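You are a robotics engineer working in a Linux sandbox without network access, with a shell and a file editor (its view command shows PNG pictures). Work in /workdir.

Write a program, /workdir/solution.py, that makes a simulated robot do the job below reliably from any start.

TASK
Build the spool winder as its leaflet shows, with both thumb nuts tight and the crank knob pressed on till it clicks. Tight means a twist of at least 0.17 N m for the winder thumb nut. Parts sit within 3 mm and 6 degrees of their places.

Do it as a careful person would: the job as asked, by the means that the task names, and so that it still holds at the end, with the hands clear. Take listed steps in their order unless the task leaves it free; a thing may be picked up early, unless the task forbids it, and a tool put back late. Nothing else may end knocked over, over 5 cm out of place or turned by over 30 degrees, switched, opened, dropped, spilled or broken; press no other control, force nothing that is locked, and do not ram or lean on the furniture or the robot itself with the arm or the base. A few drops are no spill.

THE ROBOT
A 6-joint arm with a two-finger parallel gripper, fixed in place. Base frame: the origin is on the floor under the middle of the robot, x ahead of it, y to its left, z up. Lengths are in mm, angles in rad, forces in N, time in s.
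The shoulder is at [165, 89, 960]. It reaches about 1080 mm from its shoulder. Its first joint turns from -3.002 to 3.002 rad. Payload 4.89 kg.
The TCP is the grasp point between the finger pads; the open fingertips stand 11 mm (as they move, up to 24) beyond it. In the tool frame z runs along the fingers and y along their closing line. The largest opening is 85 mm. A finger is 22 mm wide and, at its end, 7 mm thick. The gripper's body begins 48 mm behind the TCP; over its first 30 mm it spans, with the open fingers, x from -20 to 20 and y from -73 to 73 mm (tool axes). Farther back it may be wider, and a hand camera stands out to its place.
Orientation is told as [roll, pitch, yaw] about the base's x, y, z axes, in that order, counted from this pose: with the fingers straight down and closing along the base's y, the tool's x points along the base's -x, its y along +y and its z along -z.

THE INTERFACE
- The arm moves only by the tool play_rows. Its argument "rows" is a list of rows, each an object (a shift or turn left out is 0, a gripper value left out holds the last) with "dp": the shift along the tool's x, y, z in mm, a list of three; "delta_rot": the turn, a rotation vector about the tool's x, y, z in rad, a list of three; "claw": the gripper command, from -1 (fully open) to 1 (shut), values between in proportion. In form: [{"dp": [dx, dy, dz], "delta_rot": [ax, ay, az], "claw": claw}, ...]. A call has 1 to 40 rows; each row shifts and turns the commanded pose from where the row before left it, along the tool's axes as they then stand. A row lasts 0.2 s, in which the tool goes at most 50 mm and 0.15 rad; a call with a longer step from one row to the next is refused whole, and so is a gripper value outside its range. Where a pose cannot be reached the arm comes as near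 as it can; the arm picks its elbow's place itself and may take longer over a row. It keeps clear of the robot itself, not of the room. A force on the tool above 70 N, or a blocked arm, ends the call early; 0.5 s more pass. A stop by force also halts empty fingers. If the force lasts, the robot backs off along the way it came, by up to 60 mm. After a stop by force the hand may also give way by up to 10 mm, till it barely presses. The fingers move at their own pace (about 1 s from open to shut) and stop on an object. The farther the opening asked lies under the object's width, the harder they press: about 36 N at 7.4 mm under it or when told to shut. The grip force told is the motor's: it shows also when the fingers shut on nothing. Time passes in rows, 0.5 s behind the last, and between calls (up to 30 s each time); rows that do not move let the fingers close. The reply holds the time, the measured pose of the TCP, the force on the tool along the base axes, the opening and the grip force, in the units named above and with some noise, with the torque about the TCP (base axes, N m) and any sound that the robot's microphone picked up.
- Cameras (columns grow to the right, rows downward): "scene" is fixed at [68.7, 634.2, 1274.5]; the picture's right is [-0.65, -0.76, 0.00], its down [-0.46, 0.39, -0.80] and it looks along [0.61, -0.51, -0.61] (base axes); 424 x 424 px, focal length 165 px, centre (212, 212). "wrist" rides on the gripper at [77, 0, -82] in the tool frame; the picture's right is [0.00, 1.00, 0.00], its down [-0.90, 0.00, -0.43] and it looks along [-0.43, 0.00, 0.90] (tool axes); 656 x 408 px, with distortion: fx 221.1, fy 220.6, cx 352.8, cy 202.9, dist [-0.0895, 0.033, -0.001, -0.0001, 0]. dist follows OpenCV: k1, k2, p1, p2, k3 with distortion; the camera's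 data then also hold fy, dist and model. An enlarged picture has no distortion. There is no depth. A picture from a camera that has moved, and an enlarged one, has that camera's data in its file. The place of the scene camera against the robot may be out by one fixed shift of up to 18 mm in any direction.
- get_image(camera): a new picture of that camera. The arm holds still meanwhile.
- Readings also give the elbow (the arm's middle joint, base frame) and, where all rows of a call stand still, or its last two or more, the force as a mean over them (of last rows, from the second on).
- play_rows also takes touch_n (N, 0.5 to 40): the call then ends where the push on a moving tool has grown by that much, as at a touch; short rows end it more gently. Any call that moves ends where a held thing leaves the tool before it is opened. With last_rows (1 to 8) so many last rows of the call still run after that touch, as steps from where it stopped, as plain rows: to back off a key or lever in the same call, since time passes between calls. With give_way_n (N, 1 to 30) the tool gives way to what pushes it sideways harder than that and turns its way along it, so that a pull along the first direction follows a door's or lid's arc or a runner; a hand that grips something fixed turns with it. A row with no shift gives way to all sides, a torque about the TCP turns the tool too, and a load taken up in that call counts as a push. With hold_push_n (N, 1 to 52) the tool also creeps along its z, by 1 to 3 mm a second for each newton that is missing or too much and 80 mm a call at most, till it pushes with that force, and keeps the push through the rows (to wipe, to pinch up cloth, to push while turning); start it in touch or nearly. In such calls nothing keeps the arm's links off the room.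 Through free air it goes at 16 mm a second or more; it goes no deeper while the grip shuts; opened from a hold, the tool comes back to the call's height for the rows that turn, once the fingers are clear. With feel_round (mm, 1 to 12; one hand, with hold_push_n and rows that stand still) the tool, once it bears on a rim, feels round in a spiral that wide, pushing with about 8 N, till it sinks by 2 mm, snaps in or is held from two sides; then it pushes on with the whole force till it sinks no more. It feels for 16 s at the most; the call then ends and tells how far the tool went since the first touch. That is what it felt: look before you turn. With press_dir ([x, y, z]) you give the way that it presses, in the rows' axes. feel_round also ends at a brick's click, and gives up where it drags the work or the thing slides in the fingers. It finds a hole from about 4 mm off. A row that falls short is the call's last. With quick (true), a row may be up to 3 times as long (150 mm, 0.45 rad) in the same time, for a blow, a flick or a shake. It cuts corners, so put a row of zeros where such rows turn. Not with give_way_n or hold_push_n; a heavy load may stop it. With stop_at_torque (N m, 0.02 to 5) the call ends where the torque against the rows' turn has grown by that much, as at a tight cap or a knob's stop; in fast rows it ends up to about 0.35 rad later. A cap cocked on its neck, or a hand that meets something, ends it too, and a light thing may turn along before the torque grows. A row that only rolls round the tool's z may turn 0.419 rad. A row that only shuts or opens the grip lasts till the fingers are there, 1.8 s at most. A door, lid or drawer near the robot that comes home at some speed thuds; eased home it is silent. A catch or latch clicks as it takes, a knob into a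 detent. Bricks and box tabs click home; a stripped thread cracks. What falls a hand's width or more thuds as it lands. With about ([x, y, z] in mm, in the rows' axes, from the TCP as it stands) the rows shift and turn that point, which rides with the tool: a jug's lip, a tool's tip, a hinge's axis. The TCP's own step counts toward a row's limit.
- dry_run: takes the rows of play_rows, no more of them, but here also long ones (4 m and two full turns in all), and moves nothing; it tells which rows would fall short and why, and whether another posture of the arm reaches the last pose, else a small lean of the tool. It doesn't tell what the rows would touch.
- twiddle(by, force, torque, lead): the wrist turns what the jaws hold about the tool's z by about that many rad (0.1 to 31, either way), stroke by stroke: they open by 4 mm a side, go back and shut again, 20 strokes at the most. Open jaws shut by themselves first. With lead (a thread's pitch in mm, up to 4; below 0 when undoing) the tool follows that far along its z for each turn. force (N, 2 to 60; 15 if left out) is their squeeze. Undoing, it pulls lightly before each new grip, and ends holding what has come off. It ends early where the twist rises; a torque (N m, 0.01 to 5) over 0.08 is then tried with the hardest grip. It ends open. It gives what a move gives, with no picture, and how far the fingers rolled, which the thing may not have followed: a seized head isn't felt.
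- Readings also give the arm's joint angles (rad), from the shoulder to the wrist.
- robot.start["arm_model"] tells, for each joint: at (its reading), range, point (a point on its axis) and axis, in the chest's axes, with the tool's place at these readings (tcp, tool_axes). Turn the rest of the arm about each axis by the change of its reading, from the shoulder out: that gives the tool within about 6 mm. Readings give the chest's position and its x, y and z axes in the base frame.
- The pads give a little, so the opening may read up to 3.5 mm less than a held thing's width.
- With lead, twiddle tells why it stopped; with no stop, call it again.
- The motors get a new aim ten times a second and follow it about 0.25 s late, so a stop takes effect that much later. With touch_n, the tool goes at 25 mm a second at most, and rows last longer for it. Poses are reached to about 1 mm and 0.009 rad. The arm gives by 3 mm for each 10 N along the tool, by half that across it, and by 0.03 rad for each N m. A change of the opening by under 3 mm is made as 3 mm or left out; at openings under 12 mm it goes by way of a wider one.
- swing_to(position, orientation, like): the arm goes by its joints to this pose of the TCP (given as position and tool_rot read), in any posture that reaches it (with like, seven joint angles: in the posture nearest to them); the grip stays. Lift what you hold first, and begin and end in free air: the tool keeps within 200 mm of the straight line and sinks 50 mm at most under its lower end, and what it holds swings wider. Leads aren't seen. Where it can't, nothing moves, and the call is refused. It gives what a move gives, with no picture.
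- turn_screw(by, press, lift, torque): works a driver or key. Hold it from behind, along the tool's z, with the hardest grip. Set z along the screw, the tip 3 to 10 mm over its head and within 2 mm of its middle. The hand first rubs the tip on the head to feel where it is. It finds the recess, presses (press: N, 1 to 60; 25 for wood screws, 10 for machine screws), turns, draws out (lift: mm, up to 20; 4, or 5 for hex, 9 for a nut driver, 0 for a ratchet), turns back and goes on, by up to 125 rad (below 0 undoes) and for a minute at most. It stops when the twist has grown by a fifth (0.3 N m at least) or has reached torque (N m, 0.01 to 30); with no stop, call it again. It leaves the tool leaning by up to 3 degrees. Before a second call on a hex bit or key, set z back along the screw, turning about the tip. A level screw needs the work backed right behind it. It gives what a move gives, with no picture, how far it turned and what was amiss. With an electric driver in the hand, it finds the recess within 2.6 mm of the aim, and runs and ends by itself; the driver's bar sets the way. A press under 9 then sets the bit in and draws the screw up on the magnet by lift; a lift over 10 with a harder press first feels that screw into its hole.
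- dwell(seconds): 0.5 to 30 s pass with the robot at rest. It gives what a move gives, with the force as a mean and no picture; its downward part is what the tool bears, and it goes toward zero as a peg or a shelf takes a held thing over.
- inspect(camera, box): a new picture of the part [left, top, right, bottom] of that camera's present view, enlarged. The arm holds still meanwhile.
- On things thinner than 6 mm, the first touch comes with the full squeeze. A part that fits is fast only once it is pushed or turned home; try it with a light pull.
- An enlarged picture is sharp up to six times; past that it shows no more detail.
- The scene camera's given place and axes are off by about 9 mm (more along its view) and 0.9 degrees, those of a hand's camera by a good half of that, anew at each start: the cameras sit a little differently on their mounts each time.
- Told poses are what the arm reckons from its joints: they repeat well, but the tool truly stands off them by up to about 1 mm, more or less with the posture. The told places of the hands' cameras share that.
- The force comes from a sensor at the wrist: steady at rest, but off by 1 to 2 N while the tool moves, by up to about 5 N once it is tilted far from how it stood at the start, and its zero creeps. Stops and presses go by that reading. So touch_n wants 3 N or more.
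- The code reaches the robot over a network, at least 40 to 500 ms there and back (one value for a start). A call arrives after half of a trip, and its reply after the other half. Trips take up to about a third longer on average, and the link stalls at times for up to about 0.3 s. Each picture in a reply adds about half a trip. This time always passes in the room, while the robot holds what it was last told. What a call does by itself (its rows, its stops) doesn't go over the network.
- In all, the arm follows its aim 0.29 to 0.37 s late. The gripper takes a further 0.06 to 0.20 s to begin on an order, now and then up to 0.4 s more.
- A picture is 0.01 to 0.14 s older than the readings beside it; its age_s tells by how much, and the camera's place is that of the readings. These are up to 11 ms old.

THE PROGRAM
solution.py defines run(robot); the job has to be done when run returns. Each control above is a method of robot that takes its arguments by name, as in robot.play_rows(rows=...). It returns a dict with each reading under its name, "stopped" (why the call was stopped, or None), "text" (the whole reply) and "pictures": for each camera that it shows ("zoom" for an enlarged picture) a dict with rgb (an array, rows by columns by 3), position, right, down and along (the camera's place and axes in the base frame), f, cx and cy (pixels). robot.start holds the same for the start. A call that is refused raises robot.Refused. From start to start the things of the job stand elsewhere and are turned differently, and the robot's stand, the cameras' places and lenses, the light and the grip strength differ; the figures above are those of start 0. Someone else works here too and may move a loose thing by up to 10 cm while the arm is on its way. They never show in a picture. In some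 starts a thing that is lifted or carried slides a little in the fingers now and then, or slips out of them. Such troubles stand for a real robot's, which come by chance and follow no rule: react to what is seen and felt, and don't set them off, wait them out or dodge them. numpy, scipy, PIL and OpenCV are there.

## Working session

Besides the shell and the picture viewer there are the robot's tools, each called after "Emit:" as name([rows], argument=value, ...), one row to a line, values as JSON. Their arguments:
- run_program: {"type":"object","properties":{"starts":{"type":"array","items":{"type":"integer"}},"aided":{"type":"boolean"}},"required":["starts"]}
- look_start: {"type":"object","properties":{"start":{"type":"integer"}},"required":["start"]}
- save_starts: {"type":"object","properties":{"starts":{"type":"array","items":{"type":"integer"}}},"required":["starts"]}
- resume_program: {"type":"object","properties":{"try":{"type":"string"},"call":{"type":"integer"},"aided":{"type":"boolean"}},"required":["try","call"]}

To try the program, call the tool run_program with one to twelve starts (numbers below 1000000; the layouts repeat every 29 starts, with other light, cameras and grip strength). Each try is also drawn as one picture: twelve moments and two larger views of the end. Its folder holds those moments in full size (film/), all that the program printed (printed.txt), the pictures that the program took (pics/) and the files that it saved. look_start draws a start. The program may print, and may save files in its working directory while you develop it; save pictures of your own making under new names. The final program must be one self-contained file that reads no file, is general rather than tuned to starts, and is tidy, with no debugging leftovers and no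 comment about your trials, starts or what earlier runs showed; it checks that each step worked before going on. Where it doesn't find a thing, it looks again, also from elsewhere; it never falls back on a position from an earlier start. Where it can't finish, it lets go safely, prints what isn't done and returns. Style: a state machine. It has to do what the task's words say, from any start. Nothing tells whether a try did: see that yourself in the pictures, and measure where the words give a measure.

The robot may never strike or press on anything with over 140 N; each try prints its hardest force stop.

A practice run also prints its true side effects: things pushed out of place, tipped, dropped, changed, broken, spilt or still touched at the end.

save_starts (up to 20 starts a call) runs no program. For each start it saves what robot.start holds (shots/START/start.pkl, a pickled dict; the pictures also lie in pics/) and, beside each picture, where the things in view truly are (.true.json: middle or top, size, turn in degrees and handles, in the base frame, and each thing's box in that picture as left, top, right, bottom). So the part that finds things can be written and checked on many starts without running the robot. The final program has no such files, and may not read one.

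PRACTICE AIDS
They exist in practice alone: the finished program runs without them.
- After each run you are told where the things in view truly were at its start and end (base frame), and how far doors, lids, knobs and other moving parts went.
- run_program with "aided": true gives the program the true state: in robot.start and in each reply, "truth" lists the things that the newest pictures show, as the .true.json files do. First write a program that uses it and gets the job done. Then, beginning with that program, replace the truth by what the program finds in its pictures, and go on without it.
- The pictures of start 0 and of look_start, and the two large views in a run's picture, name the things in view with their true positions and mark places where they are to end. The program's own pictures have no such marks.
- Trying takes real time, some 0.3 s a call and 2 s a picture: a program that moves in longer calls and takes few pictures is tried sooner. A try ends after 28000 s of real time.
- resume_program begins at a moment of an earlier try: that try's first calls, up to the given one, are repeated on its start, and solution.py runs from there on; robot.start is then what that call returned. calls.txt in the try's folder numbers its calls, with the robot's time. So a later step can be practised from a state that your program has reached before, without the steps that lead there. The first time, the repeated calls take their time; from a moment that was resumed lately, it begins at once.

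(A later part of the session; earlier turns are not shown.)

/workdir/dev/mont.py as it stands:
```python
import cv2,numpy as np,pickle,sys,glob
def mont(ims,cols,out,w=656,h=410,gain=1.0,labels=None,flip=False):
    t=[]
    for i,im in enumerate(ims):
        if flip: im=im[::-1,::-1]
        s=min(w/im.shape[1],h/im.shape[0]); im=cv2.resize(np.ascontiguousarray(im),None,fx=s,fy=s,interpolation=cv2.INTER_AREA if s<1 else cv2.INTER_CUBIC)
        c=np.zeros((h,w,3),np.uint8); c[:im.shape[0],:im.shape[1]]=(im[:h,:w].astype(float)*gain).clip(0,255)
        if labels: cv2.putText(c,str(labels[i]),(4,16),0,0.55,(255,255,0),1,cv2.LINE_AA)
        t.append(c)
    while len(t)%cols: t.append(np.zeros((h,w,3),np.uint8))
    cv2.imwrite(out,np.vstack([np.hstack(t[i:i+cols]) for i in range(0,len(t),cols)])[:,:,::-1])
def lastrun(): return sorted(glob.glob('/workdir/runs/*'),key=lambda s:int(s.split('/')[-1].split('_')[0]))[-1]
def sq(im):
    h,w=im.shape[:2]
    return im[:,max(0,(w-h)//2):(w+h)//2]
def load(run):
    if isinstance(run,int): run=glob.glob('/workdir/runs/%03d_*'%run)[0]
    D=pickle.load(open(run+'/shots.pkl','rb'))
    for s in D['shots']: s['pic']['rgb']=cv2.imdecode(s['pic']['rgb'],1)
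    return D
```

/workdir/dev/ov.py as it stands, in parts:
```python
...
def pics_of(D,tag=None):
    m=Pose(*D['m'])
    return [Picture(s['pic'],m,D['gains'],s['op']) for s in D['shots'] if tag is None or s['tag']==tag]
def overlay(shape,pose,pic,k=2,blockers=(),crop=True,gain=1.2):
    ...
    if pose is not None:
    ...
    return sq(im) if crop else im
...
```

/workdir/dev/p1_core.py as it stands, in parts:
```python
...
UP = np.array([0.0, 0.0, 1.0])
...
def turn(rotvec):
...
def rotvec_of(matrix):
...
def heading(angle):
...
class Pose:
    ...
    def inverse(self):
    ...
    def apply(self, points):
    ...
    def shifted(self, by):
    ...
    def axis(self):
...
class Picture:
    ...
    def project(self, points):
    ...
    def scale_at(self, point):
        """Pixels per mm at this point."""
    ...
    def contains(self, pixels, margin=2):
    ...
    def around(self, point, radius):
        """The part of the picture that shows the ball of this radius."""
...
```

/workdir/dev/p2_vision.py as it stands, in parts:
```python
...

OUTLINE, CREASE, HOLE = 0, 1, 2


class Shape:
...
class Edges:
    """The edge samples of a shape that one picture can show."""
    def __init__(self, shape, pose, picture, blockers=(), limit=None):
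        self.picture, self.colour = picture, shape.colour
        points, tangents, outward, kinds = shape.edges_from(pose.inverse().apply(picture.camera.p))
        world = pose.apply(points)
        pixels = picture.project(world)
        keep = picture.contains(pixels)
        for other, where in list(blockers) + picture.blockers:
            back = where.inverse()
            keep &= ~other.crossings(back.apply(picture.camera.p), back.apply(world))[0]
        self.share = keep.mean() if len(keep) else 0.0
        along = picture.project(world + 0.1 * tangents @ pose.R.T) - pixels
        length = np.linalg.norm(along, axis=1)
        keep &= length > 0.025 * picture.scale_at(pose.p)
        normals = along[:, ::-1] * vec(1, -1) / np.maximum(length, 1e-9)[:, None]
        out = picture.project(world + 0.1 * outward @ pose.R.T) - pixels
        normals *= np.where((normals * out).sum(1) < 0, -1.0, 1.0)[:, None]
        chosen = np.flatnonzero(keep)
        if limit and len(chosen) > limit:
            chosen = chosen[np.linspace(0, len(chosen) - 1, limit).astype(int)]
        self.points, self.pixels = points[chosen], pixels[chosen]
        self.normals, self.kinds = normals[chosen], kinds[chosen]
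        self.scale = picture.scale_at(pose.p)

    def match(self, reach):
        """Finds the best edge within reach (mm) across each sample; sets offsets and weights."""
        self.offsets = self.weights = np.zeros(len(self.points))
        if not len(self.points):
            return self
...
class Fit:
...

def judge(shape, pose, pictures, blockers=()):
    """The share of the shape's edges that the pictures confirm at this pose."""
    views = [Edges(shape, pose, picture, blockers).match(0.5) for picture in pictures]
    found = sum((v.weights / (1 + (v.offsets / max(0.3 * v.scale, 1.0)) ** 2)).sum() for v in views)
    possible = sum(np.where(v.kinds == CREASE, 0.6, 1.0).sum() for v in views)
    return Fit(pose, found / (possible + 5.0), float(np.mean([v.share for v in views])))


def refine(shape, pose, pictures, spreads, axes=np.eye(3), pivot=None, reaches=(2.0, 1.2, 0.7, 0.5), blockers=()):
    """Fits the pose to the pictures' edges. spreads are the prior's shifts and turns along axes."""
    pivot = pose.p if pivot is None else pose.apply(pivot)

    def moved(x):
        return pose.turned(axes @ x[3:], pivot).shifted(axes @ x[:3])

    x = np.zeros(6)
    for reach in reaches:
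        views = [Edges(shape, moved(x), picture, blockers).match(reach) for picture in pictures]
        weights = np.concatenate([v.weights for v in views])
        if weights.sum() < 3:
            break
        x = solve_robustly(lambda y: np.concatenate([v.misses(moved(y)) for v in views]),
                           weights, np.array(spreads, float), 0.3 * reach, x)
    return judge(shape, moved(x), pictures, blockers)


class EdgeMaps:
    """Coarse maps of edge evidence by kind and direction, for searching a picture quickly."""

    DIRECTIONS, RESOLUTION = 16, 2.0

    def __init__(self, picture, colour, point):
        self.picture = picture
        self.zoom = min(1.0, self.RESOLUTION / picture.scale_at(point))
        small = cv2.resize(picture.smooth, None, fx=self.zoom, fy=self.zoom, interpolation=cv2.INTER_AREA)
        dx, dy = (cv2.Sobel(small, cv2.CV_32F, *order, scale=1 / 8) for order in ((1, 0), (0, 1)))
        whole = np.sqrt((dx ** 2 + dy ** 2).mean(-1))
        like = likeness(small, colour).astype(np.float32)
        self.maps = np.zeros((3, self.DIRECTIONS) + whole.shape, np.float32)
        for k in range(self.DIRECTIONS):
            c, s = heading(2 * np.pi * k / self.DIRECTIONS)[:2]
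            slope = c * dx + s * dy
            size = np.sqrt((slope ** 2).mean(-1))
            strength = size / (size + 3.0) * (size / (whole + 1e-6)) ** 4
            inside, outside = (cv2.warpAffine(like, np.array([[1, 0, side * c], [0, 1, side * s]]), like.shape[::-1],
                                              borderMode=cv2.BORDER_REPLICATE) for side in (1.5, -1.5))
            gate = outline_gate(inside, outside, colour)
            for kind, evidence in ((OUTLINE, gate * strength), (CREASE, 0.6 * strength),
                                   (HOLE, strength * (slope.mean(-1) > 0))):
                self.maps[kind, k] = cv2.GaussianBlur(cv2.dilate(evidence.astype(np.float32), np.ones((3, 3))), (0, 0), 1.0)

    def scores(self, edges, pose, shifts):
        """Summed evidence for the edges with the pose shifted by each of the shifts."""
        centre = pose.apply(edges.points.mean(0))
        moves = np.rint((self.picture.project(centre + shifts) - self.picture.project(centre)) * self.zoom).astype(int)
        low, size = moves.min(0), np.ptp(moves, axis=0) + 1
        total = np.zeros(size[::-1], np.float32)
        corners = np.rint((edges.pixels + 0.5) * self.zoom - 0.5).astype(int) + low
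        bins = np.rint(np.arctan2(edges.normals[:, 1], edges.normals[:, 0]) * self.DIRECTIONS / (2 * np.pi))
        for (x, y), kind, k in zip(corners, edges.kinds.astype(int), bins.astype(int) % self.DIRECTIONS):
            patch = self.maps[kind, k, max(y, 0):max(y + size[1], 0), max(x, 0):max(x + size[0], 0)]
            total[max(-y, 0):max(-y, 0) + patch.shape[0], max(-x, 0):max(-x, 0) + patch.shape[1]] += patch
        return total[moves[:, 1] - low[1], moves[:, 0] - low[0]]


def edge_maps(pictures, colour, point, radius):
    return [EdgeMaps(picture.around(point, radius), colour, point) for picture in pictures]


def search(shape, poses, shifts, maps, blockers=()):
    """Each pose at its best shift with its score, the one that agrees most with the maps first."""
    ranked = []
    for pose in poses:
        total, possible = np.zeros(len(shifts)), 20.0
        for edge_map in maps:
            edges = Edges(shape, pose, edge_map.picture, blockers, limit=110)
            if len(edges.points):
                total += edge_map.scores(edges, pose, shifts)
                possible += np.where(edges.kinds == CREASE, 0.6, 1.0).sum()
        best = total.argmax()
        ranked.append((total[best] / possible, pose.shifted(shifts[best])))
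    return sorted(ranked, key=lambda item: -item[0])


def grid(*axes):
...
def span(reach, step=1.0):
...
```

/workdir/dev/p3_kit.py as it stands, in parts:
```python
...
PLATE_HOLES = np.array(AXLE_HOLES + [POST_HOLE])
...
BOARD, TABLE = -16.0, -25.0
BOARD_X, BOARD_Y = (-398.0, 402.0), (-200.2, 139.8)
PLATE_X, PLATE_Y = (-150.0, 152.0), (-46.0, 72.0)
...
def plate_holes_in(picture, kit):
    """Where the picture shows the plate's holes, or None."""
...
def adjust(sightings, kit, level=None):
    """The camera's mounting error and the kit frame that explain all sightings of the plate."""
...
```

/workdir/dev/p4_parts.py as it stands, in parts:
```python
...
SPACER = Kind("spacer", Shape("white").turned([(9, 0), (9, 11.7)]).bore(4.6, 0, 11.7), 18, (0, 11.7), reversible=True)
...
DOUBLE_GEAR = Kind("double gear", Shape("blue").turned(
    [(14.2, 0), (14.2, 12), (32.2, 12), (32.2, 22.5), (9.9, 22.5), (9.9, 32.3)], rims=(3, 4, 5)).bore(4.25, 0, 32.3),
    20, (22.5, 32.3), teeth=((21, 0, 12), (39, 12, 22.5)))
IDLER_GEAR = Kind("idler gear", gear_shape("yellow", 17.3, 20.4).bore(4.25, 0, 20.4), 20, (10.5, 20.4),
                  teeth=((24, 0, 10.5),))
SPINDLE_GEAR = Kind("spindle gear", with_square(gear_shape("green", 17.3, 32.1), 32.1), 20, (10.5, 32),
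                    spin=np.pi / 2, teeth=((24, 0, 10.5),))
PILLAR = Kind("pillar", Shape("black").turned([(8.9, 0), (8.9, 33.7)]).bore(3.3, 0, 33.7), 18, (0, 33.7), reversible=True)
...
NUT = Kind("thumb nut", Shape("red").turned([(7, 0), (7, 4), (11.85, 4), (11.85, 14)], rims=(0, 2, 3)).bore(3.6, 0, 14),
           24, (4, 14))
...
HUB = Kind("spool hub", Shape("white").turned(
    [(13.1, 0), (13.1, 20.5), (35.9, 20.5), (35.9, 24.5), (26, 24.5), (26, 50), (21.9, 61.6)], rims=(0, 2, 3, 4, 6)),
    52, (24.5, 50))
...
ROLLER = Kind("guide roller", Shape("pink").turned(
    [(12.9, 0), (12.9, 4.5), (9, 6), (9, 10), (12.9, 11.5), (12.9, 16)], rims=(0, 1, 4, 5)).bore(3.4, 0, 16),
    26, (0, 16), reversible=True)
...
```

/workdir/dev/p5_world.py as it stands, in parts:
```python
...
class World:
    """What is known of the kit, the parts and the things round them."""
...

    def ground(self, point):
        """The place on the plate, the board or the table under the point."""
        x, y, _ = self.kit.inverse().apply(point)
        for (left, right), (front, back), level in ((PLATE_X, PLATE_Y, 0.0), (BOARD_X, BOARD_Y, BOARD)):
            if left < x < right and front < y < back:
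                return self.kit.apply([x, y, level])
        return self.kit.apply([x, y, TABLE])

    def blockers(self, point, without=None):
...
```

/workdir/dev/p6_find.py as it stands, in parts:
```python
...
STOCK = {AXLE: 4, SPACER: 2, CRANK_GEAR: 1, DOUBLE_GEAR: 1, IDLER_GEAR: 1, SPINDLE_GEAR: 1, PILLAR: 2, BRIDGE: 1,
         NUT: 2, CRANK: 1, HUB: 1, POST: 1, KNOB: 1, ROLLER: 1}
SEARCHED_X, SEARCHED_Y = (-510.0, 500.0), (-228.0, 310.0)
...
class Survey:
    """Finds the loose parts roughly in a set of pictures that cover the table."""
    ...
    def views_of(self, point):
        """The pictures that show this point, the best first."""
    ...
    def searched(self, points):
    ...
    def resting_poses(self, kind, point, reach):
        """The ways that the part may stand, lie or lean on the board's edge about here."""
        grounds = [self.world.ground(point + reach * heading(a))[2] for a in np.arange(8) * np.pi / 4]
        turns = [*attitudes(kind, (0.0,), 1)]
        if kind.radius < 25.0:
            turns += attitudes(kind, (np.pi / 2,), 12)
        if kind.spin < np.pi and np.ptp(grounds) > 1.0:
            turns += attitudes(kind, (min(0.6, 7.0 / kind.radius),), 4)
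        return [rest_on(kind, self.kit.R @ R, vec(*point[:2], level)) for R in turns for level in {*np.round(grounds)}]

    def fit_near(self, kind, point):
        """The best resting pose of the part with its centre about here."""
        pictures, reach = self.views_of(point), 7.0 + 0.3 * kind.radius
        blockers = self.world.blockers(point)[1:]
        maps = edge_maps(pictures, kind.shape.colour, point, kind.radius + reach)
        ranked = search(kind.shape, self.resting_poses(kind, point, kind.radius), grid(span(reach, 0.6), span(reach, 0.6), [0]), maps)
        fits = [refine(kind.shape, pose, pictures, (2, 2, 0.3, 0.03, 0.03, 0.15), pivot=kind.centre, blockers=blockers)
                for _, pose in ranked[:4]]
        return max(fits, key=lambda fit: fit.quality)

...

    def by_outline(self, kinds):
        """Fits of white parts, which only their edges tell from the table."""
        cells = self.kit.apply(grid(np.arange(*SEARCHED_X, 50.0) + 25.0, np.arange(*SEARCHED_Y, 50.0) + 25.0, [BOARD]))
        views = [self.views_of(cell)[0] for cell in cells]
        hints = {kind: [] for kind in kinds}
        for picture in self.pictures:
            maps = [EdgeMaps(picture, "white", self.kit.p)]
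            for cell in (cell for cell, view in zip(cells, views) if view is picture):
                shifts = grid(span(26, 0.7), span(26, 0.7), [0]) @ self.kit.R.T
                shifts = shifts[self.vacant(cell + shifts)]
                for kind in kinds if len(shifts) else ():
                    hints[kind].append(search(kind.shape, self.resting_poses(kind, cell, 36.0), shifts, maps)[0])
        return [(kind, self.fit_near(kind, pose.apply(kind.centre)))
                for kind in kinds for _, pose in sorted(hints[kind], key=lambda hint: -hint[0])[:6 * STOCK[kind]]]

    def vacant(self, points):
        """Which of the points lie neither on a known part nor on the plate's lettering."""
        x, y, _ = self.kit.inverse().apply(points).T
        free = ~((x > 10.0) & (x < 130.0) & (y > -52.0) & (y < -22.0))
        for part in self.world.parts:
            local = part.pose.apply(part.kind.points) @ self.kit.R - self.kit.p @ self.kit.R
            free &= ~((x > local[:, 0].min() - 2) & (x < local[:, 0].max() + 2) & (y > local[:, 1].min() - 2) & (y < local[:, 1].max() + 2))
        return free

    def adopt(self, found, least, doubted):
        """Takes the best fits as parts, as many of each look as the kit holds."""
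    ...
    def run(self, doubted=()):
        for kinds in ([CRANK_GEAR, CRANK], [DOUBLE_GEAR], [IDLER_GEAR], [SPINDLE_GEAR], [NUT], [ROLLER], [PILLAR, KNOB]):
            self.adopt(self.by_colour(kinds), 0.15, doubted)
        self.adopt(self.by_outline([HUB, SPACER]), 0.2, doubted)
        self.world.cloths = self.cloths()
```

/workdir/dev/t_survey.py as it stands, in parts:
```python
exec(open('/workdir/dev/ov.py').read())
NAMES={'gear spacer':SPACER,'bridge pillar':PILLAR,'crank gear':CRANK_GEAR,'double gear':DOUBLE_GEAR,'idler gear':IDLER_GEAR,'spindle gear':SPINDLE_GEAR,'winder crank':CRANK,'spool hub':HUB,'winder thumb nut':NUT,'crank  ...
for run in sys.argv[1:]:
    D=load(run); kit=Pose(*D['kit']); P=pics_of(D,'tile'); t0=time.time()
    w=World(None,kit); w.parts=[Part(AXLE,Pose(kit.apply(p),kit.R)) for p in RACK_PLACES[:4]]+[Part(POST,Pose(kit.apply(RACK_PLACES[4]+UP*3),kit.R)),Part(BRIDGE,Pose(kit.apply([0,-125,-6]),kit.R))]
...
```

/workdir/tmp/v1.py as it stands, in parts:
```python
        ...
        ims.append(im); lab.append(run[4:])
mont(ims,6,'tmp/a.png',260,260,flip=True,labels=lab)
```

```bash
cd /workdir && python3 - <<'E'
s=open('/workdir/dev/p2_vision.py').read()
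a=s.index('def judge('); b=s.index('def refine(')
s=s[:a]+'''def agreement(found, possible):
    """The share of the evidence that was found; a side of the outline that lacks it counts heavily."""
    shares = found / np.maximum(possible, 1e-6)[:, None]
    return (possible @ np.sqrt(shares)) ** 2 / max(possible.sum(), 1e-6)


def judge(shape, pose, pictures, blockers=()):
    """The share of the shape's edges that the pictures confirm at this pose."""
    views = [Edges(shape, pose, picture, blockers).match(0.5) for picture in pictures]
    total = 0.0
    for view in views:
        found = np.bincount(view.sides, view.weights / (1 + (view.offsets / max(0.3 * view.scale, 1.0)) ** 2), 4)
        total += agreement(found[:, None], view.possible)[0]
    return Fit(pose, total / (sum(view.possible.sum() for view in views) + 5.0), float(np.mean([v.share for v in views])))


'''+s[b:]
s=s.replace('''        self.scale = picture.scale_at(pose.p)

    def match''','''        self.scale = picture.scale_at(pose.p)
        self.bins = np.rint(np.arctan2(*self.normals.T[::-1]) * DIRECTIONS / (2 * np.pi)).astype(int) % DIRECTIONS
        self.sides = (self.bins + 2) % DIRECTIONS // 4
        self.possible = np.bincount(self.sides, np.where(self.kinds == CREASE, 0.6, 1.0), 4)

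    def match''')
s=s.replace("OUTLINE, CREASE, HOLE = 0, 1, 2\n","OUTLINE, CREASE, HOLE = 0, 1, 2\nDIRECTIONS = 16\n")
s=s.replace("DIRECTIONS, RESOLUTION = 16, 2.0","RESOLUTION = 2.0").replace("self.DIRECTIONS","DIRECTIONS")
a=s.index('        total = np.zeros(size[::-1]'); b=s.index('def edge_maps')
s=s[:a]+'''        total = np.zeros((4, *size[::-1]), np.float32)
        corners = np.rint((edges.pixels + 0.5) * self.zoom - 0.5).astype(int) + low
        for (x, y), kind, k, side in zip(corners, edges.kinds.astype(int), edges.bins, edges.sides):
            patch = self.maps[kind, k, max(y, 0):max(y + size[1], 0), max(x, 0):max(x + size[0], 0)]
            total[side, max(-y, 0):max(-y, 0) + patch.shape[0], max(-x, 0):max(-x, 0) + patch.shape[1]] += patch
        return agreement(total[:, moves[:, 1] - low[1], moves[:, 0] - low[0]], edges.possible)


'''+s[b:]
s=s.replace("possible += np.where(edges.kinds == CREASE, 0.6, 1.0).sum()","possible += edges.possible.sum()")
open('/workdir/dev/p2_vision.py','w').write(s)
s=open('/workdir/dev/p6_find.py').read()
s=s.replace('''        fits = [refine(kind.shape, pose, pictures, (2, 2, 0.3, 0.03, 0.03, 0.15), pivot=kind.centre, blockers=blockers)
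                for _, pose in ranked[:4]]
''','''        ranked.sort(key=lambda item: not self.world.carries(kind, item[1]))
        fits = [refine(kind.shape, pose, pictures, (2, 2, 0.3, 0.03, 0.03, 0.15), pivot=kind.centre, blockers=blockers)
                for _, pose in ranked[:4]]
''')
open('/workdir/dev/p6_find.py','w').write(s)
s=open('/workdir/dev/p5_world.py').read()
s=s.replace('''    def ground(self, point):
        """The place on the plate, the board or the table under the point."""
        x, y, _ = self.kit.inverse().apply(point)
        for (left, right), (front, back), level in ((PLATE_X, PLATE_Y, 0.0), (BOARD_X, BOARD_Y, BOARD)):
            if left < x < right and front < y < back:
                return self.kit.apply([x, y, level])
        return self.kit.apply([x, y, TABLE])
''','''    def ground(self, points):
        """The height of the plate, the board or the table under the points."""
        x, y, _ = self.kit.inverse().apply(points).T
        on = [(x > left) & (x < right) & (y > front) & (y < back)
              for (left, right), (front, back) in ((PLATE_X, PLATE_Y), (BOARD_X, BOARD_Y))]
        return self.kit.p[2] + np.select(on, (0.0, BOARD), TABLE)

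    def carries(self, kind, pose):
        """Whether the part at this pose rests on the ground, neither floating nor sunk."""
        points = pose.apply(kind.points)
        return -5.0 < (points[:, 2] - self.ground(points)).min() < 3.0
''')
open('/workdir/dev/p5_world.py','w').write(s)
s=open('/workdir/dev/p6_find.py').read()
s=s.replace("grounds = [self.world.ground(point + reach * heading(a))[2] for a in np.arange(8) * np.pi / 4]","grounds = self.world.ground([point + reach * heading(a) for a in np.arange(8) * np.pi / 4])")
s=s.replace("for level in {*np.round(grounds)}]","for level in np.unique(grounds)]")
open('/workdir/dev/p6_find.py','w').write(s)
E
export OMP_NUM_THREADS=1; python3 dev/t_survey.py runs/012_* runs/013_start9 > tmp/o1 2>&1 & python3 dev/t_survey.py runs/013_start[1-6]* > tmp/o2 2>&1; wait; cat tmp/o1 tmp/o2
```

```text
012_start0 13 17s 0.62 0.75 n 20 [] FP [(0.46, [360.0, -124.0]), (0.45, [-138.0, -200.0]), (0.44, [322.0, -146.0])]
012_start1 13 18s  n 20 ['MISS spacer [ 21. 168. -20.] tilt 0', 'MISS pillar [ 197. -198.   -0.] tilt 0', 'MISS spacer [288. 243. -20.] tilt 0'] FP [(0.47, [378.0, -81.0]), (0.47, [324.0, -89.0]), (0.46, [324.0, -88.0])]
012_start14 14 18s 0.56 n 20 ['MISS spacer [ 225. -219.  -19.] tilt 180'] FP [(0.47, [-387.0, -199.0]), (0.42, [314.0, -15.0]), (0.37, [-411.0, 24.0])]
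012_start18 10 20s 0.64 0.73 n 20 [] FP [(0.44, [316.0, -165.0]), (0.43, [350.0, -155.0]), (0.43, [-387.0, -201.0])]
012_start5 12 18s 0.58 0.66 n 20 [] FP [(0.52, [79.0, 154.0]), (0.45, [309.0, -137.0]), (0.45, [351.0, -134.0])]
012_start7 10 20s 0.64 n 20 ['MISS spacer [261. 152. -19.] tilt 0'] FP [(0.46, [-387.0, -202.0]), (0.41, [131.0, 156.0]), (0.34, [276.0, -207.0])]
013_start9 14 22s 0.43 0.46 n 20 ['off crank knob e7 tilt 3/88'] FP [(0.38, [349.0, -110.0]), (0.36, [292.0, -114.0]), (0.35, [81.0, 156.0])]
013_start11 11 18s  n 20 ['MISS spacer [332. 130. -10.] tilt 0', 'MISS spacer [ 32. 161. -19.] tilt 0'] FP [(0.49, [-389.0, -197.0]), (0.48, [-138.0, -199.0]), (0.42, [-104.0, -199.0])]
013_start13 12 18s 0.54 0.61 n 20 ['mixed', 'off pillar e5 tilt 1/0'] FP [(0.42, [316.0, -36.0]), (0.41, [305.0, 0.0]), (0.33, [12.0, 156.0])]
013_start15 11 20s 0.63 0.75 n 20 [] FP [(0.5, [98.0, 155.0]), (0.46, [351.0, -134.0]), (0.44, [318.0, -145.0])]
013_start2 12 17s 0.59 n 20 ['MISS spacer [222.   1. -10.] tilt 0'] FP [(0.53, [366.0, 326.0]), (0.38, [70.0, 326.0]), (0.36, [487.0, 322.0])]
013_start3 13 20s 0.63 0.65 n 20 ['off thumb nut e3 tilt 31/51'] FP [(0.44, [-3.0, -200.0]), (0.43, [309.0, -130.0]), (0.43, [-48.0, -199.0])]
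013_start4 13 22s 0.62 0.66 n 20 [] FP [(0.43, [434.0, 331.0]), (0.41, [436.0, 330.0]), (0.29, [289.0, -22.0])]
013_start6 14 18s 0.62 0.67 n 20 [] FP [(0.41, [498.0, 215.0]), (0.4, [144.0, 234.0]), (0.35, [308.0, 211.0])]
```

```bash
cd /workdir && cat > tmp/t2.py <<'E'
exec(open('/workdir/dev/ov.py').read())
ims=[];lab=[]
for run,P0 in (('012_start1',(21,168)),('012_start1',(288,243)),('012_start14',(225,-219)),('013_start2',(222,1)),('013_start11',(32,161)),('013_start11',(332,130)),('013_start9',(191,-176)),('012_start7',(261,152))):
    D=load('runs/'+run); kit=Pose(*D['kit']); P=pics_of(D,'tile'); c=kit.apply([*P0,-16])
    w=World(None,kit); S=Survey(w,P); V=S.views_of(c)
    r=search(SPACER.shape,S.resting_poses(SPACER,c,36),grid(span(10,.7),span(10,.7),[0]),edge_maps(V[:1],'white',c,40))
    f=S.fit_near(SPACER,c)
    print(run,len(V),[(round(float(s),2),round(float(p.axis[2]),1)) for s,p in r[:3]],round(f.quality,2),kit.inverse().apply(f.pose.p).round(),f.pose.axis.round(1))
    for p in V[:2]:
        q=p.around(c,22); q.rgb=q.smooth; ims.append(overlay(SPACER.shape,f.pose,q,k=5,gain=1))
mont(ims,7,'tmp/a.png',260,260,flip=True)
E
python3 tmp/t2.py
```

```text
012_start1 2 [(0.64, 1.0), (0.63, 1.0), (0.61, 0.8)] 0.41 [ 23. 167. -25.] [0. 0. 1.]
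012_start1 2 [(0.64, 1.0), (0.48, 0.0), (0.48, 0.0)] 0.45 [289. 246. -25.] [ 0. -0.  1.]
012_start14 2 [(0.66, 1.0), (0.65, 1.0), (0.62, 0.8)] 0.45 [ 224. -220.  -25.] [-0. -0.  1.]
013_start2 2 [(0.68, 1.0), (0.37, 0.0), (0.36, 0.0)] 0.39 [223.   0. -16.] [-0.  0.  1.]
013_start11 2 [(0.65, 1.0), (0.64, 1.0), (0.61, 0.8)] 0.46 [ 33. 161. -25.] [-0. -0.  1.]
013_start11 2 [(0.71, 1.0), (0.7, 1.0), (0.54, 0.8)] 0.43 [334. 128. -16.] [ 0. -0.  1.]
013_start9 2 [(0.68, 1.0), (0.68, 1.0), (0.61, 0.8)] 0.43 [ 192. -177.  -16.] [-0.  0.  1.]
012_start7 2 [(0.63, 0.8), (0.62, 0.8), (0.56, 1.0)] 0.42 [260. 150. -25.] [0. 0. 1.]
```

View /workdir/tmp/a.png

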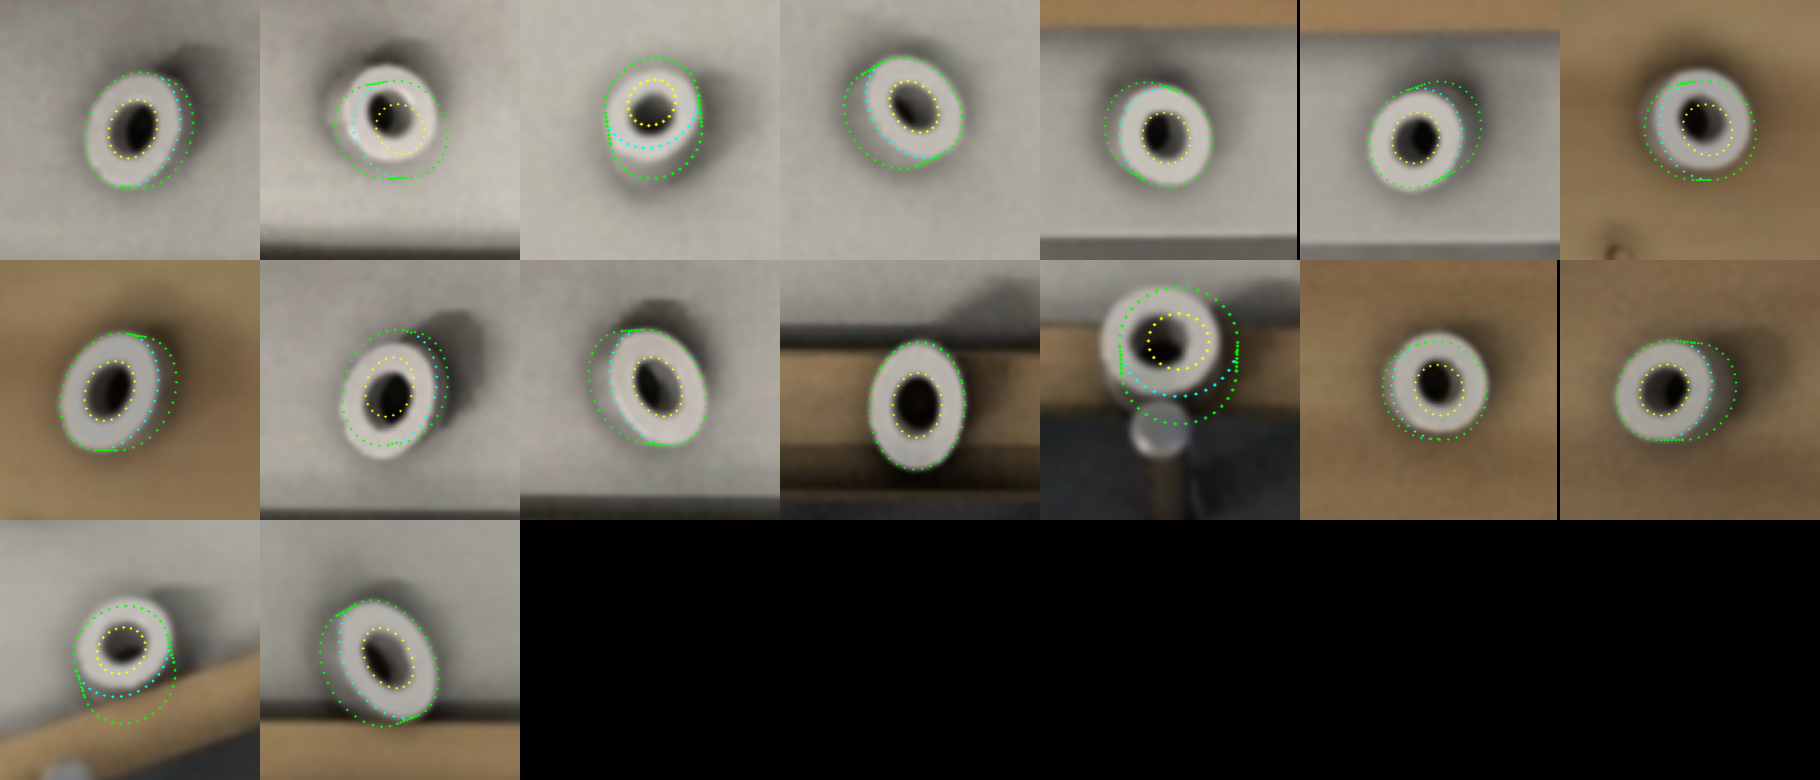

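```bash
cd /workdir && cat > tmp/t3.py <<'E'
exec(open('/workdir/dev/ov.py').read())
NAMES={'gear spacer':SPACER,'bridge pillar':PILLAR,'idler gear':IDLER_GEAR,'winder thumb nut':NUT,'guide roller':ROLLER,'double gear':DOUBLE_GEAR,'spindle gear':SPINDLE_GEAR,'spool hub':HUB}
for run in sys.argv[1:]:
    D=load('runs/'+run); kit=Pose(*D['kit']); P=pics_of(D,'tile'); m0=Pose(*D['m'])
    obs=[];pts=[]
    for t in D['truth']:
        if t['name'] in NAMES and t['tilt']==0:
            k=NAMES[t['name']]; c=np.array(t['centre'],float); pose=Pose(c-k.centre,np.eye(3)); o=[]
            for p in P:
                if not p.contains(p.project(c),15): continue
                g=search(k.shape,[pose],grid(span(6,.5),span(6,.5),[0]),edge_maps([p],k.shape.colour,c,k.radius+8))[0][1]
                f=refine(k.shape,g,[p],(2,2,0,0,0,0))
                if f.quality>.4: o.append((p,len(pts),p.project(f.pose.apply([0,0,k.height]))))
            if len(o)>1: obs+=o; pts.append(pose.apply([0,0,k.height]))
    sg=[(p,plate_holes_in(p,kit)) for p in pics_of(D,'calib')+P if p.contains(p.project(kit.apply(PLATE_HOLES)),10).sum()>=4]
    sg=[s for s in sg if s[1] is not None]
    pts=np.array(pts)
    def res(x,fix):
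        m=m0 if fix else Pose(x[:3],turn(x[3:6])); K=Pose(kit.p+x[6:9],turn(UP*x[9])@kit.R); Q=pts+np.c_[x[10:].reshape(-1,2),np.full(len(pts),x[8])]; r=[]
        for p,q in sg: p.camera=p.told@m; r.append((p.project(K.apply(PLATE_HOLES))-q).ravel()/p.scale_at(K.p))
        for p,i,q in obs: p.camera=p.told@m; r.append((p.project(Q[i])-q)/p.scale_at(Q[i]))
        return np.concatenate(r)
    x0=np.r_[m0.p,rotvec_of(m0.R),np.zeros(4+2*len(pts))]
    for fix in (1,0):
        r=least_squares(res,x0,args=(fix,),x_scale=np.r_[1,1,1,.005,.005,.005,1,1,1,.005,np.ones(2*len(pts))]); n=10*len(sg)
        print(run,len(sg),len(obs),'holes',np.sqrt((r.fun[:n].reshape(-1,10)**2).mean(1)).round(2),'parts %.2f'%np.sqrt(np.mean(r.fun[n:]**2)),r.x[:3].round(1),np.degrees(r.x[3:6]).round(2),'dkit',r.x[6:9].round(1))
E
export OMP_NUM_THREADS=1; python3 tmp/t3.py 012_start1 012_start14 012_start0 > tmp/o1 & python3 tmp/t3.py 013_start2 013_start11 013_start9 >tmp/o2; wait; cat tmp/o1 tmp/o2; ls runs/012_start1/pics | head -5; cat runs/012_start1/pics/*zoom.json | head -30
```

```text
012_start1 7 14 holes [0.16 0.26 0.22 0.26 0.12 1.51 0.81] parts 1.09 [-2.6 -2.7 -5.7] [-1.61 -1.64 -1.02] dkit [ 0.   0.3 -0. ]
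012_start1 7 14 holes [0.11 0.13 0.08 0.19 0.24 0.22 0.15] parts 0.27 [-1.9 -0.1 -1.5] [ 0.26  0.09 -0.26] dkit [-0.2  0.2 -0.4]
012_start14 7 14 holes [0.22 0.18 0.23 0.11 0.16 0.51 0.6 ] parts 0.36 [-1.2  7.1  8.8] [ 1.93 -0.78  2.5 ] dkit [-0.2  0.1  0.1]
012_start14 7 14 holes [0.2  0.04 0.05 0.04 0.12 0.06 0.09] parts 0.12 [-0.2 -2.9 12.4] [ 0.44 -0.28  0.45] dkit [-0.1  0.   0.1]
012_start0 7 10 holes [0.08 0.17 0.21 0.05 0.07 0.4  0.13] parts 0.21 [ -3.4 -10.8 -16.3] [ 1.63  0.11 -1.94] dkit [-0.  -0.1  0.1]
012_start0 7 10 holes [0.07 0.13 0.13 0.03 0.14 0.08 0.06] parts 0.16 [-3.8 -1.7 -9.4] [ 0.17  0.15 -0.26] dkit [ 0.  -0.   0.2]
013_start2 7 17 holes [0.09 0.13 0.08 0.22 0.19 1.15 0.71] parts 0.85 [-3.3  3.6  1. ] [ 1.14 -1.58  0.01] dkit [ 0.   0.2 -0.2]
013_start2 7 17 holes [0.13 0.14 0.09 0.17 0.07 0.14 0.12] parts 0.20 [-2.   0.3  2.7] [ 0.22 -0.24  0.23] dkit [-0.2  0.1 -0.1]
013_start11 7 10 holes [0.19 0.09 0.22 0.19 0.21 0.46 1.16] parts 0.95 [ -1.4 -11.4  10.4] [ 2.96 -0.11 -0.49] dkit [-0.2  0.  -0. ]
013_start11 7 10 holes [0.15 0.12 0.12 0.16 0.19 0.11 0.09] parts 0.19 [-1.3 -5.   3. ] [ 0.25 -0.26  0.18] dkit [-0.1  0.3  0.4]
013_start9 7 14 holes [0.06 0.19 0.21 0.11 0.03 0.79 0.76] parts 0.78 [-0.6 -3.3  4.9] [-1.72 -1.09  0.41] dkit [-0.1  0.1 -0.1]
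013_start9 7 14 holes [0.05 0.11 0.09 0.04 0.19 0.03 0.07] parts 0.14 [ 0.1 -3.  -1.6] [-0.43 -0.09  0.  ] dkit [-0.1  0.1 -0.1]
000_scene.json
000_scene.png
000_wrist.json
000_wrist.png
003_zoom.json
{"position": [451.0, -113.1, 1202.1], "right": [0.2795, 0.9602, -0.001], "down": [0.9187, -0.2671, 0.291], "along": [0.2791, -0.0821, -0.9567], "f": 210.1, "cx": 346.4, "cy": 203.9, "age_s": 0.041}{"position": [526.0, 109.5, 1145.8], "right": [-0.7042, 0.71, 0.0004], "down": [0.6083, 0.603, 0.5161], "along": [0.3663, 0.3637, -0.8565], "f": 471.0, "cx": 327.5, "cy": 367.5, "age_s": 0.026}{"position": [521.9, 109.8, 1002.6], "right": [-0.7046, 0.7096, 0.0032], "down": [0.4995, 0.4927, 0.7126], "along": [0.504, 0.5037, -0.7016], "f": 833.5, "cx": 331.0, "cy": 366.7, "age_s": 0.02}{"position": [579.1, 258.5, 982.4], "right": [0.4971, 0.8677, 0.0001], "down": [0.7628, -0.4371, 0.4764], "along": [0.4134, -0.2368, -0.8792], "f": 409.4, "cx": 292.8, "cy": 332.6, "age_s": 0.022}{"position": [671.0, 165.5, 982.6], "right": [-0.8738, -0.4861, 0.0015], "down": [-0.4279, 0.7706, 0.4723], "along": [-0.2308, 0.4121, -0.8814], "f": 412.1, "cx": 363.8, "cy": 328.6, "age_s": 0.037}{"position": [620.4, 206.9, 1011.8], "right": [-0.7037, 0.7105, -0.0017], "down": [0.6796, 0.6739, 0.2897], "along": [0.207, 0.2027, -0.9571], "f": 762.7, "cx": 325.1, "cy": 344.1, "age_s": 0.027}{"position": [589.7, 176.6, 950.7], "right": [-0.704, 0.7102, 0.0019], "down": [0.6084, 0.6018, 0.5173], "along": [0.3663, 0.3654, -0.8558], "f": 570.6, "cx": 326.6, "cy": 315.2, "age_s": 0.036}{"position": [488.9, 562.3, 1145.7], "right": [-0.7169, 0.6971, 0.0027], "down": [0.6676, 0.6854, 0.2909], "along": [0.201, 0.2105, -0.9568], "f": 670.3, "cx": 322.8, "cy": 353.2, "age_s": 0.025}{"position": [370.5, 441.0, 1146.6],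 "right": [-0.7171, 0.697, 0.0025], "down": [0.6672, 0.6854, 0.2916], "along": [0.2015, 0.2108, -0.9566], "f": 670.8, "cx": 322.8, "cy": 354.4, "age_s": 0.035}{"position": [251.5, 319.8, 1146.3], "right": [-0.7172, 0.6968, 0.0028], "down": [0.6671, 0.6855, 0.2914], "along": [0.2011, 0.2109, -0.9566], "f": 669.7, "cx": 324.0, "cy": 354.8, "age_s": 0.041}{"position": [414.9, 158.9, 1146.9], "right": [-0.7169, 0.6971, -0.002], "down": [0.6663, 0.686, 0.2922], "along": [0.2051, 0.2082, -0.9563], "f": 670.3, "cx": 320.3, "cy": 353.2, "age_s": 0.02}{"position": [534.0, 280.5, 1146.8], "right": [-0.7169, 0.6972, -0.0015], "down": [0.6665, 0.686, 0.2919], "along": [0.2045, 0.2082, -0.9564], "f": 670.3, "cx": 320.7, "cy": 353.2, "age_s": 0.05}{"position": [653.0, 401.8, 1146.1], "right": [-0.7165, 0.6976, -0.0017], "down": [0.6669, 0.6856, 0.2918], "along": [0.2048, 0.2079, -0.9565], "f": 668.8, "cx": 320.0, "cy": 352.7, "age_s": 0.026}{"position": [817.3, 241.4, 1147.0], "right": [-0.7134, 0.7007, -0.0011], "down": [0.5607, 0.5718, 0.599], "along": [0.4202, 0.4267, -0.8008], "f": 549.9, "cx": 315.9, "cy": 546.4, "age_s": 0.023}{"position": [698.4, 119.2, 1146.7], "right": [-0.7164, 0.6977, 0.0003], "down": [0.6673, 0.685, 0.2925], "along": [0.2039, 0.2096, -0.9563], "f": 670.8, "cx": 321.2, "cy": 353.5, "age_s": 0.039}{"position": [579.9, -1.8, 1146.9], "right": [-0.7165, 0.6976, 0.0006], "down": [0.6671, 0.6851, 0.2926], "along": [0.2038, 0.21, -0.9562], "f": 670.3, "cx": 321.7, "cy": 354.8, "age_s": 0.036}{"position": [743.4, -163.0, 1147.2], "right": [-0.7165, 0.6976, 0.0008], "down": [0.6672, 0.6851, 0.2922], "along": [0.2033, 0.2099, -0.9563], "f": 672.3, "cx": 323.7, "cy": 352.7, "age_s": 0.039}{"position": [862.1, -40.9, 1147.7], "right": [-0.7136, 0.7006, 0.0009], "down":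 [0.5599, 0.5695, 0.6017], "along": [0.4211, 0.4299, -0.7986], "f": 548.4, "cx": 319.4, "cy": 546.5, "age_s": 0.041}{"position": [901.1, -2.4, 1119.2], "right": [-0.7129, 0.7013, 0.0017], "down": [0.4148, 0.4198, 0.8073], "along": [0.5655, 0.5762, -0.5902], "f": 505.6, "cx": 319.0, "cy": 528.8, "age_s": 0.024}
```

```bash
cd /workdir && cat >> dev/ov.py <<'E'
def recal(D):
    kit=Pose(*D['kit'])
    sg=[(p,plate_holes_in(p,kit)) for p in pics_of(D,'calib')+pics_of(D,'tile') if p.contains(p.project(kit.apply(PLATE_HOLES)),10).sum()>=4]
    m,kit,r=adjust([s for s in sg if s[1] is not None],kit); D['m']=(m.p,m.R); D['kit']=(kit.p,kit.R); return D
E
sed -i 's/D=load(run); kit/D=recal(load(run)); kit/' dev/t_survey.py
python3 - <<'E'
s=open('/workdir/dev/p6_find.py').read()
a=s.index('    def by_outline'); b=s.index('    def vacant')
s=s[:a]+'''    def by_outline(self, kind):
        """Fits of a white part, which only its edges tell from the table."""
        size = 40.0 + kind.radius
        cells = self.kit.apply(grid(np.arange(*SEARCHED_X, size) + size / 2, np.arange(*SEARCHED_Y, size) + size / 2, [BOARD]))
        shifts = grid(span(size / 2 + 1, 0.7), span(size / 2 + 1, 0.7), [0]) @ self.kit.R.T
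        views, hints = [self.views_of(cell)[0] for cell in cells], []
        for picture in self.pictures:
            maps = [EdgeMaps(picture, "white", self.kit.p)]
            for cell in (cell for cell, view in zip(cells, views) if view is picture):
                free = shifts[self.vacant(cell + shifts)]
                if len(free):
                    hints.append(search(kind.shape, self.resting_poses(kind, cell, 0.7 * size), free, maps)[0])
        hints.sort(key=lambda hint: -hint[0])
        return [(kind, self.fit_near(kind, pose.apply(kind.centre))) for _, pose in hints[:6 * STOCK[kind]]]

'''+s[b:]
s=s.replace('''        self.adopt(self.by_outline([HUB, SPACER]), 0.2, doubted)
''','''        for kind in (HUB, SPACER):
            self.adopt(self.by_outline(kind), 0.2, doubted)
''')
s=s.replace('''        free = ~((x > 10.0) & (x < 130.0) & (y > -52.0) & (y < -22.0))
''','''        free = self.searched(points) & ~((x > 10.0) & (x < 130.0) & (y > -52.0) & (y < -22.0))
''')
open('/workdir/dev/p6_find.py','w').write(s)
E
export OMP_NUM_THREADS=1; python3 dev/t_survey.py runs/012_* runs/013_start9 > tmp/o1 2>&1 & python3 dev/t_survey.py runs/013_start[1-6]* > tmp/o2 2>&1; wait; cat tmp/o1 tmp/o2
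```

```text
012_start0 13 22s 0.62 0.75 n 20 [] FP [(0.47, [-327.0, -199.0]), (0.45, [-139.0, -200.0]), (0.45, [-193.0, -200.0])]
012_start1 13 21s 0.59 0.60 n 20 [] FP [(0.43, [442.0, 86.0]), (0.42, [75.0, 250.0]), (0.4, [-322.0, -200.0])]
012_start14 14 23s 0.60 0.66 n 20 [] FP [(0.47, [-385.0, -200.0]), (0.38, [-409.0, -126.0]), (0.37, [-410.0, 23.0])]
012_start18 10 25s 0.64 0.64 n 20 [] FP [(0.42, [-386.0, -200.0]), (0.35, [-410.0, 116.0]), (0.34, [393.0, 129.0])]
012_start5 12 22s 0.58 0.66 n 20 [] FP [(0.52, [79.0, 154.0]), (0.48, [125.0, 154.0]), (0.33, [427.0, 159.0])]
012_start7 10 24s 0.60 0.65 n 20 [] FP [(0.46, [-387.0, -200.0]), (0.42, [132.0, 155.0]), (0.35, [186.0, 155.0])]
013_start9 14 20s 0.61 0.68 n 20 [] FP [(0.42, [-176.0, -199.0]), (0.41, [-409.0, -130.0]), (0.41, [441.0, 85.0])]
013_start11 11 23s 0.65 n 20 ['MISS spacer [331. 133. -10.] tilt 0'] FP [(0.52, [-150.0, -199.0]), (0.49, [-387.0, -200.0]), (0.43, [-195.0, -199.0])]
013_start13 12 23s 0.58 0.61 n 20 ['mixed', 'off pillar e5 tilt 1/0'] FP [(0.36, [-180.0, -199.0]), (0.3, [395.0, 151.0]), (0.29, [404.0, 126.0])]
013_start15 11 25s 0.63 0.75 n 20 [] FP [(0.5, [98.0, 155.0]), (0.44, [-79.0, -200.0]), (0.41, [27.0, -199.0])]
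013_start2 12 22s 0.54 0.59 n 20 [] FP [(0.41, [-385.0, -201.0]), (0.41, [-219.0, -200.0]), (0.4, [-298.0, -201.0])]
013_start3 13 25s 0.63 0.67 n 20 ['off thumb nut e3 tilt 31/51'] FP [(0.45, [-3.0, -200.0]), (0.44, [-3.0, -200.0]), (0.38, [113.0, 155.0])]
013_start4 13 24s 0.62 0.66 n 20 [] FP [(0.41, [-386.0, -200.0]), (0.35, [438.0, 293.0]), (0.34, [356.0, -200.0])]
013_start6 14 17s 0.62 0.66 n 20 [] FP [(0.41, [496.0, 217.0]), (0.37, [406.0, 125.0]), (0.35, [415.0, 202.0])]
```

```bash
cd /workdir && python3 - <<'E'
s=open('/workdir/dev/p6_find.py').read()
s=s.replace('''        return [(kind, self.fit_near(kind, pose.apply(kind.centre))) for _, pose in hints[:6 * STOCK[kind]]]
''','''        fits = [self.fit_near(kind, pose.apply(kind.centre)) for _, pose in hints[:8 * STOCK[kind]]]
        for fit in fits:
            aside = [fit.pose.shifted(1.8 * kind.radius * self.kit.R @ heading(k * np.pi / 2)) for k in range(4)]
            fit.quality -= 0.7 * max(judge(kind.shape, pose, self.views_of(fit.pose.p)).quality for pose in aside)
        return [(kind, fit) for fit in fits]
''')
s=s.replace('"""Fits of a white part, which only its edges tell from the table."""','"""Fits of a white part, which only its edges tell from the table.\n\n        What fits as well when shifted aside is a long edge and no part.\n        """')
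open('/workdir/dev/p6_find.py','w').write(s)
E
export OMP_NUM_THREADS=1; python3 dev/t_survey.py runs/012_* runs/013_start9 > tmp/o1 2>&1 & python3 dev/t_survey.py runs/013_start[1-6]* > tmp/o2 2>&1; wait; cat tmp/o1 tmp/o2 | cut -c1-150
```

```text
012_start0 13 17s 0.58 0.64 n 20 [] FP [(0.29, [345.0, 209.0]), (0.17, [-388.0, -200.0]), (0.17, [-327.0, -199.0])]
012_start1 13 17s 0.47 0.47 n 20 [] FP [(0.33, [442.0, 86.0]), (0.27, [75.0, 250.0]), (0.18, [-386.0, -201.0])]
012_start14 14 18s 0.48 0.61 n 20 [] FP [(0.29, [316.0, 181.0]), (0.24, [-410.0, 23.0]), (0.24, [-410.0, 23.0])]
012_start18 10 20s 0.55 0.56 n 20 [] FP [(0.27, [441.0, 84.0]), (0.26, [393.0, 129.0]), (0.21, [-386.0, -200.0])]
012_start5 12 20s 0.46 0.57 n 20 [] FP [(0.21, [362.0, 251.0]), (0.21, [427.0, 159.0]), (0.21, [430.0, 165.0])]
012_start7 10 26s 0.49 0.61 n 20 [] FP [(0.24, [429.0, 159.0]), (0.23, [426.0, 162.0]), (0.16, [-387.0, -200.0])]
013_start9 14 26s 0.56 0.65 n 20 [] FP [(0.32, [441.0, 85.0]), (0.25, [77.0, 157.0]), (0.24, [-409.0, -130.0])]
013_start11 11 17s 0.53 n 20 ['MISS spacer [331. 133. -10.] tilt 0'] FP [(0.34, [441.0, 84.0]), (0.33, [441.0, 83.0]), (0.23, [-341.0, -199.0])]
013_start13 12 19s 0.53 0.58 n 20 ['mixed', 'off pillar e5 tilt 1/0'] FP [(0.15, [287.0, 214.0]), (0.14, [156.0, 233.0]), (0.13, [-180.0, -199.0])]
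013_start15 11 21s 0.54 0.70 n 20 [] FP [(0.3, [441.0, 84.0]), (0.19, [98.0, 155.0]), (0.19, [-410.0, -188.0])]
013_start2 12 18s 0.50 0.56 n 20 [] FP [(0.25, [75.0, 251.0]), (0.21, [72.0, 156.0]), (0.15, [298.0, 253.0])]
013_start3 13 23s 0.58 0.58 n 20 ['off thumb nut e3 tilt 31/51'] FP [(0.3, [113.0, 155.0]), (0.27, [76.0, 251.0]), (0.23, [90.0, 170.0])]
013_start4 13 26s 0.58 0.58 n 20 [] FP [(0.26, [438.0, 293.0]), (0.16, [-78.0, 175.0]), (0.16, [-386.0, -200.0])]
013_start6 14 23s 0.51 0.55 n 20 [] FP [(0.31, [496.0, 217.0]), (0.27, [415.0, 202.0]), (0.23, [406.0, 125.0])]
```

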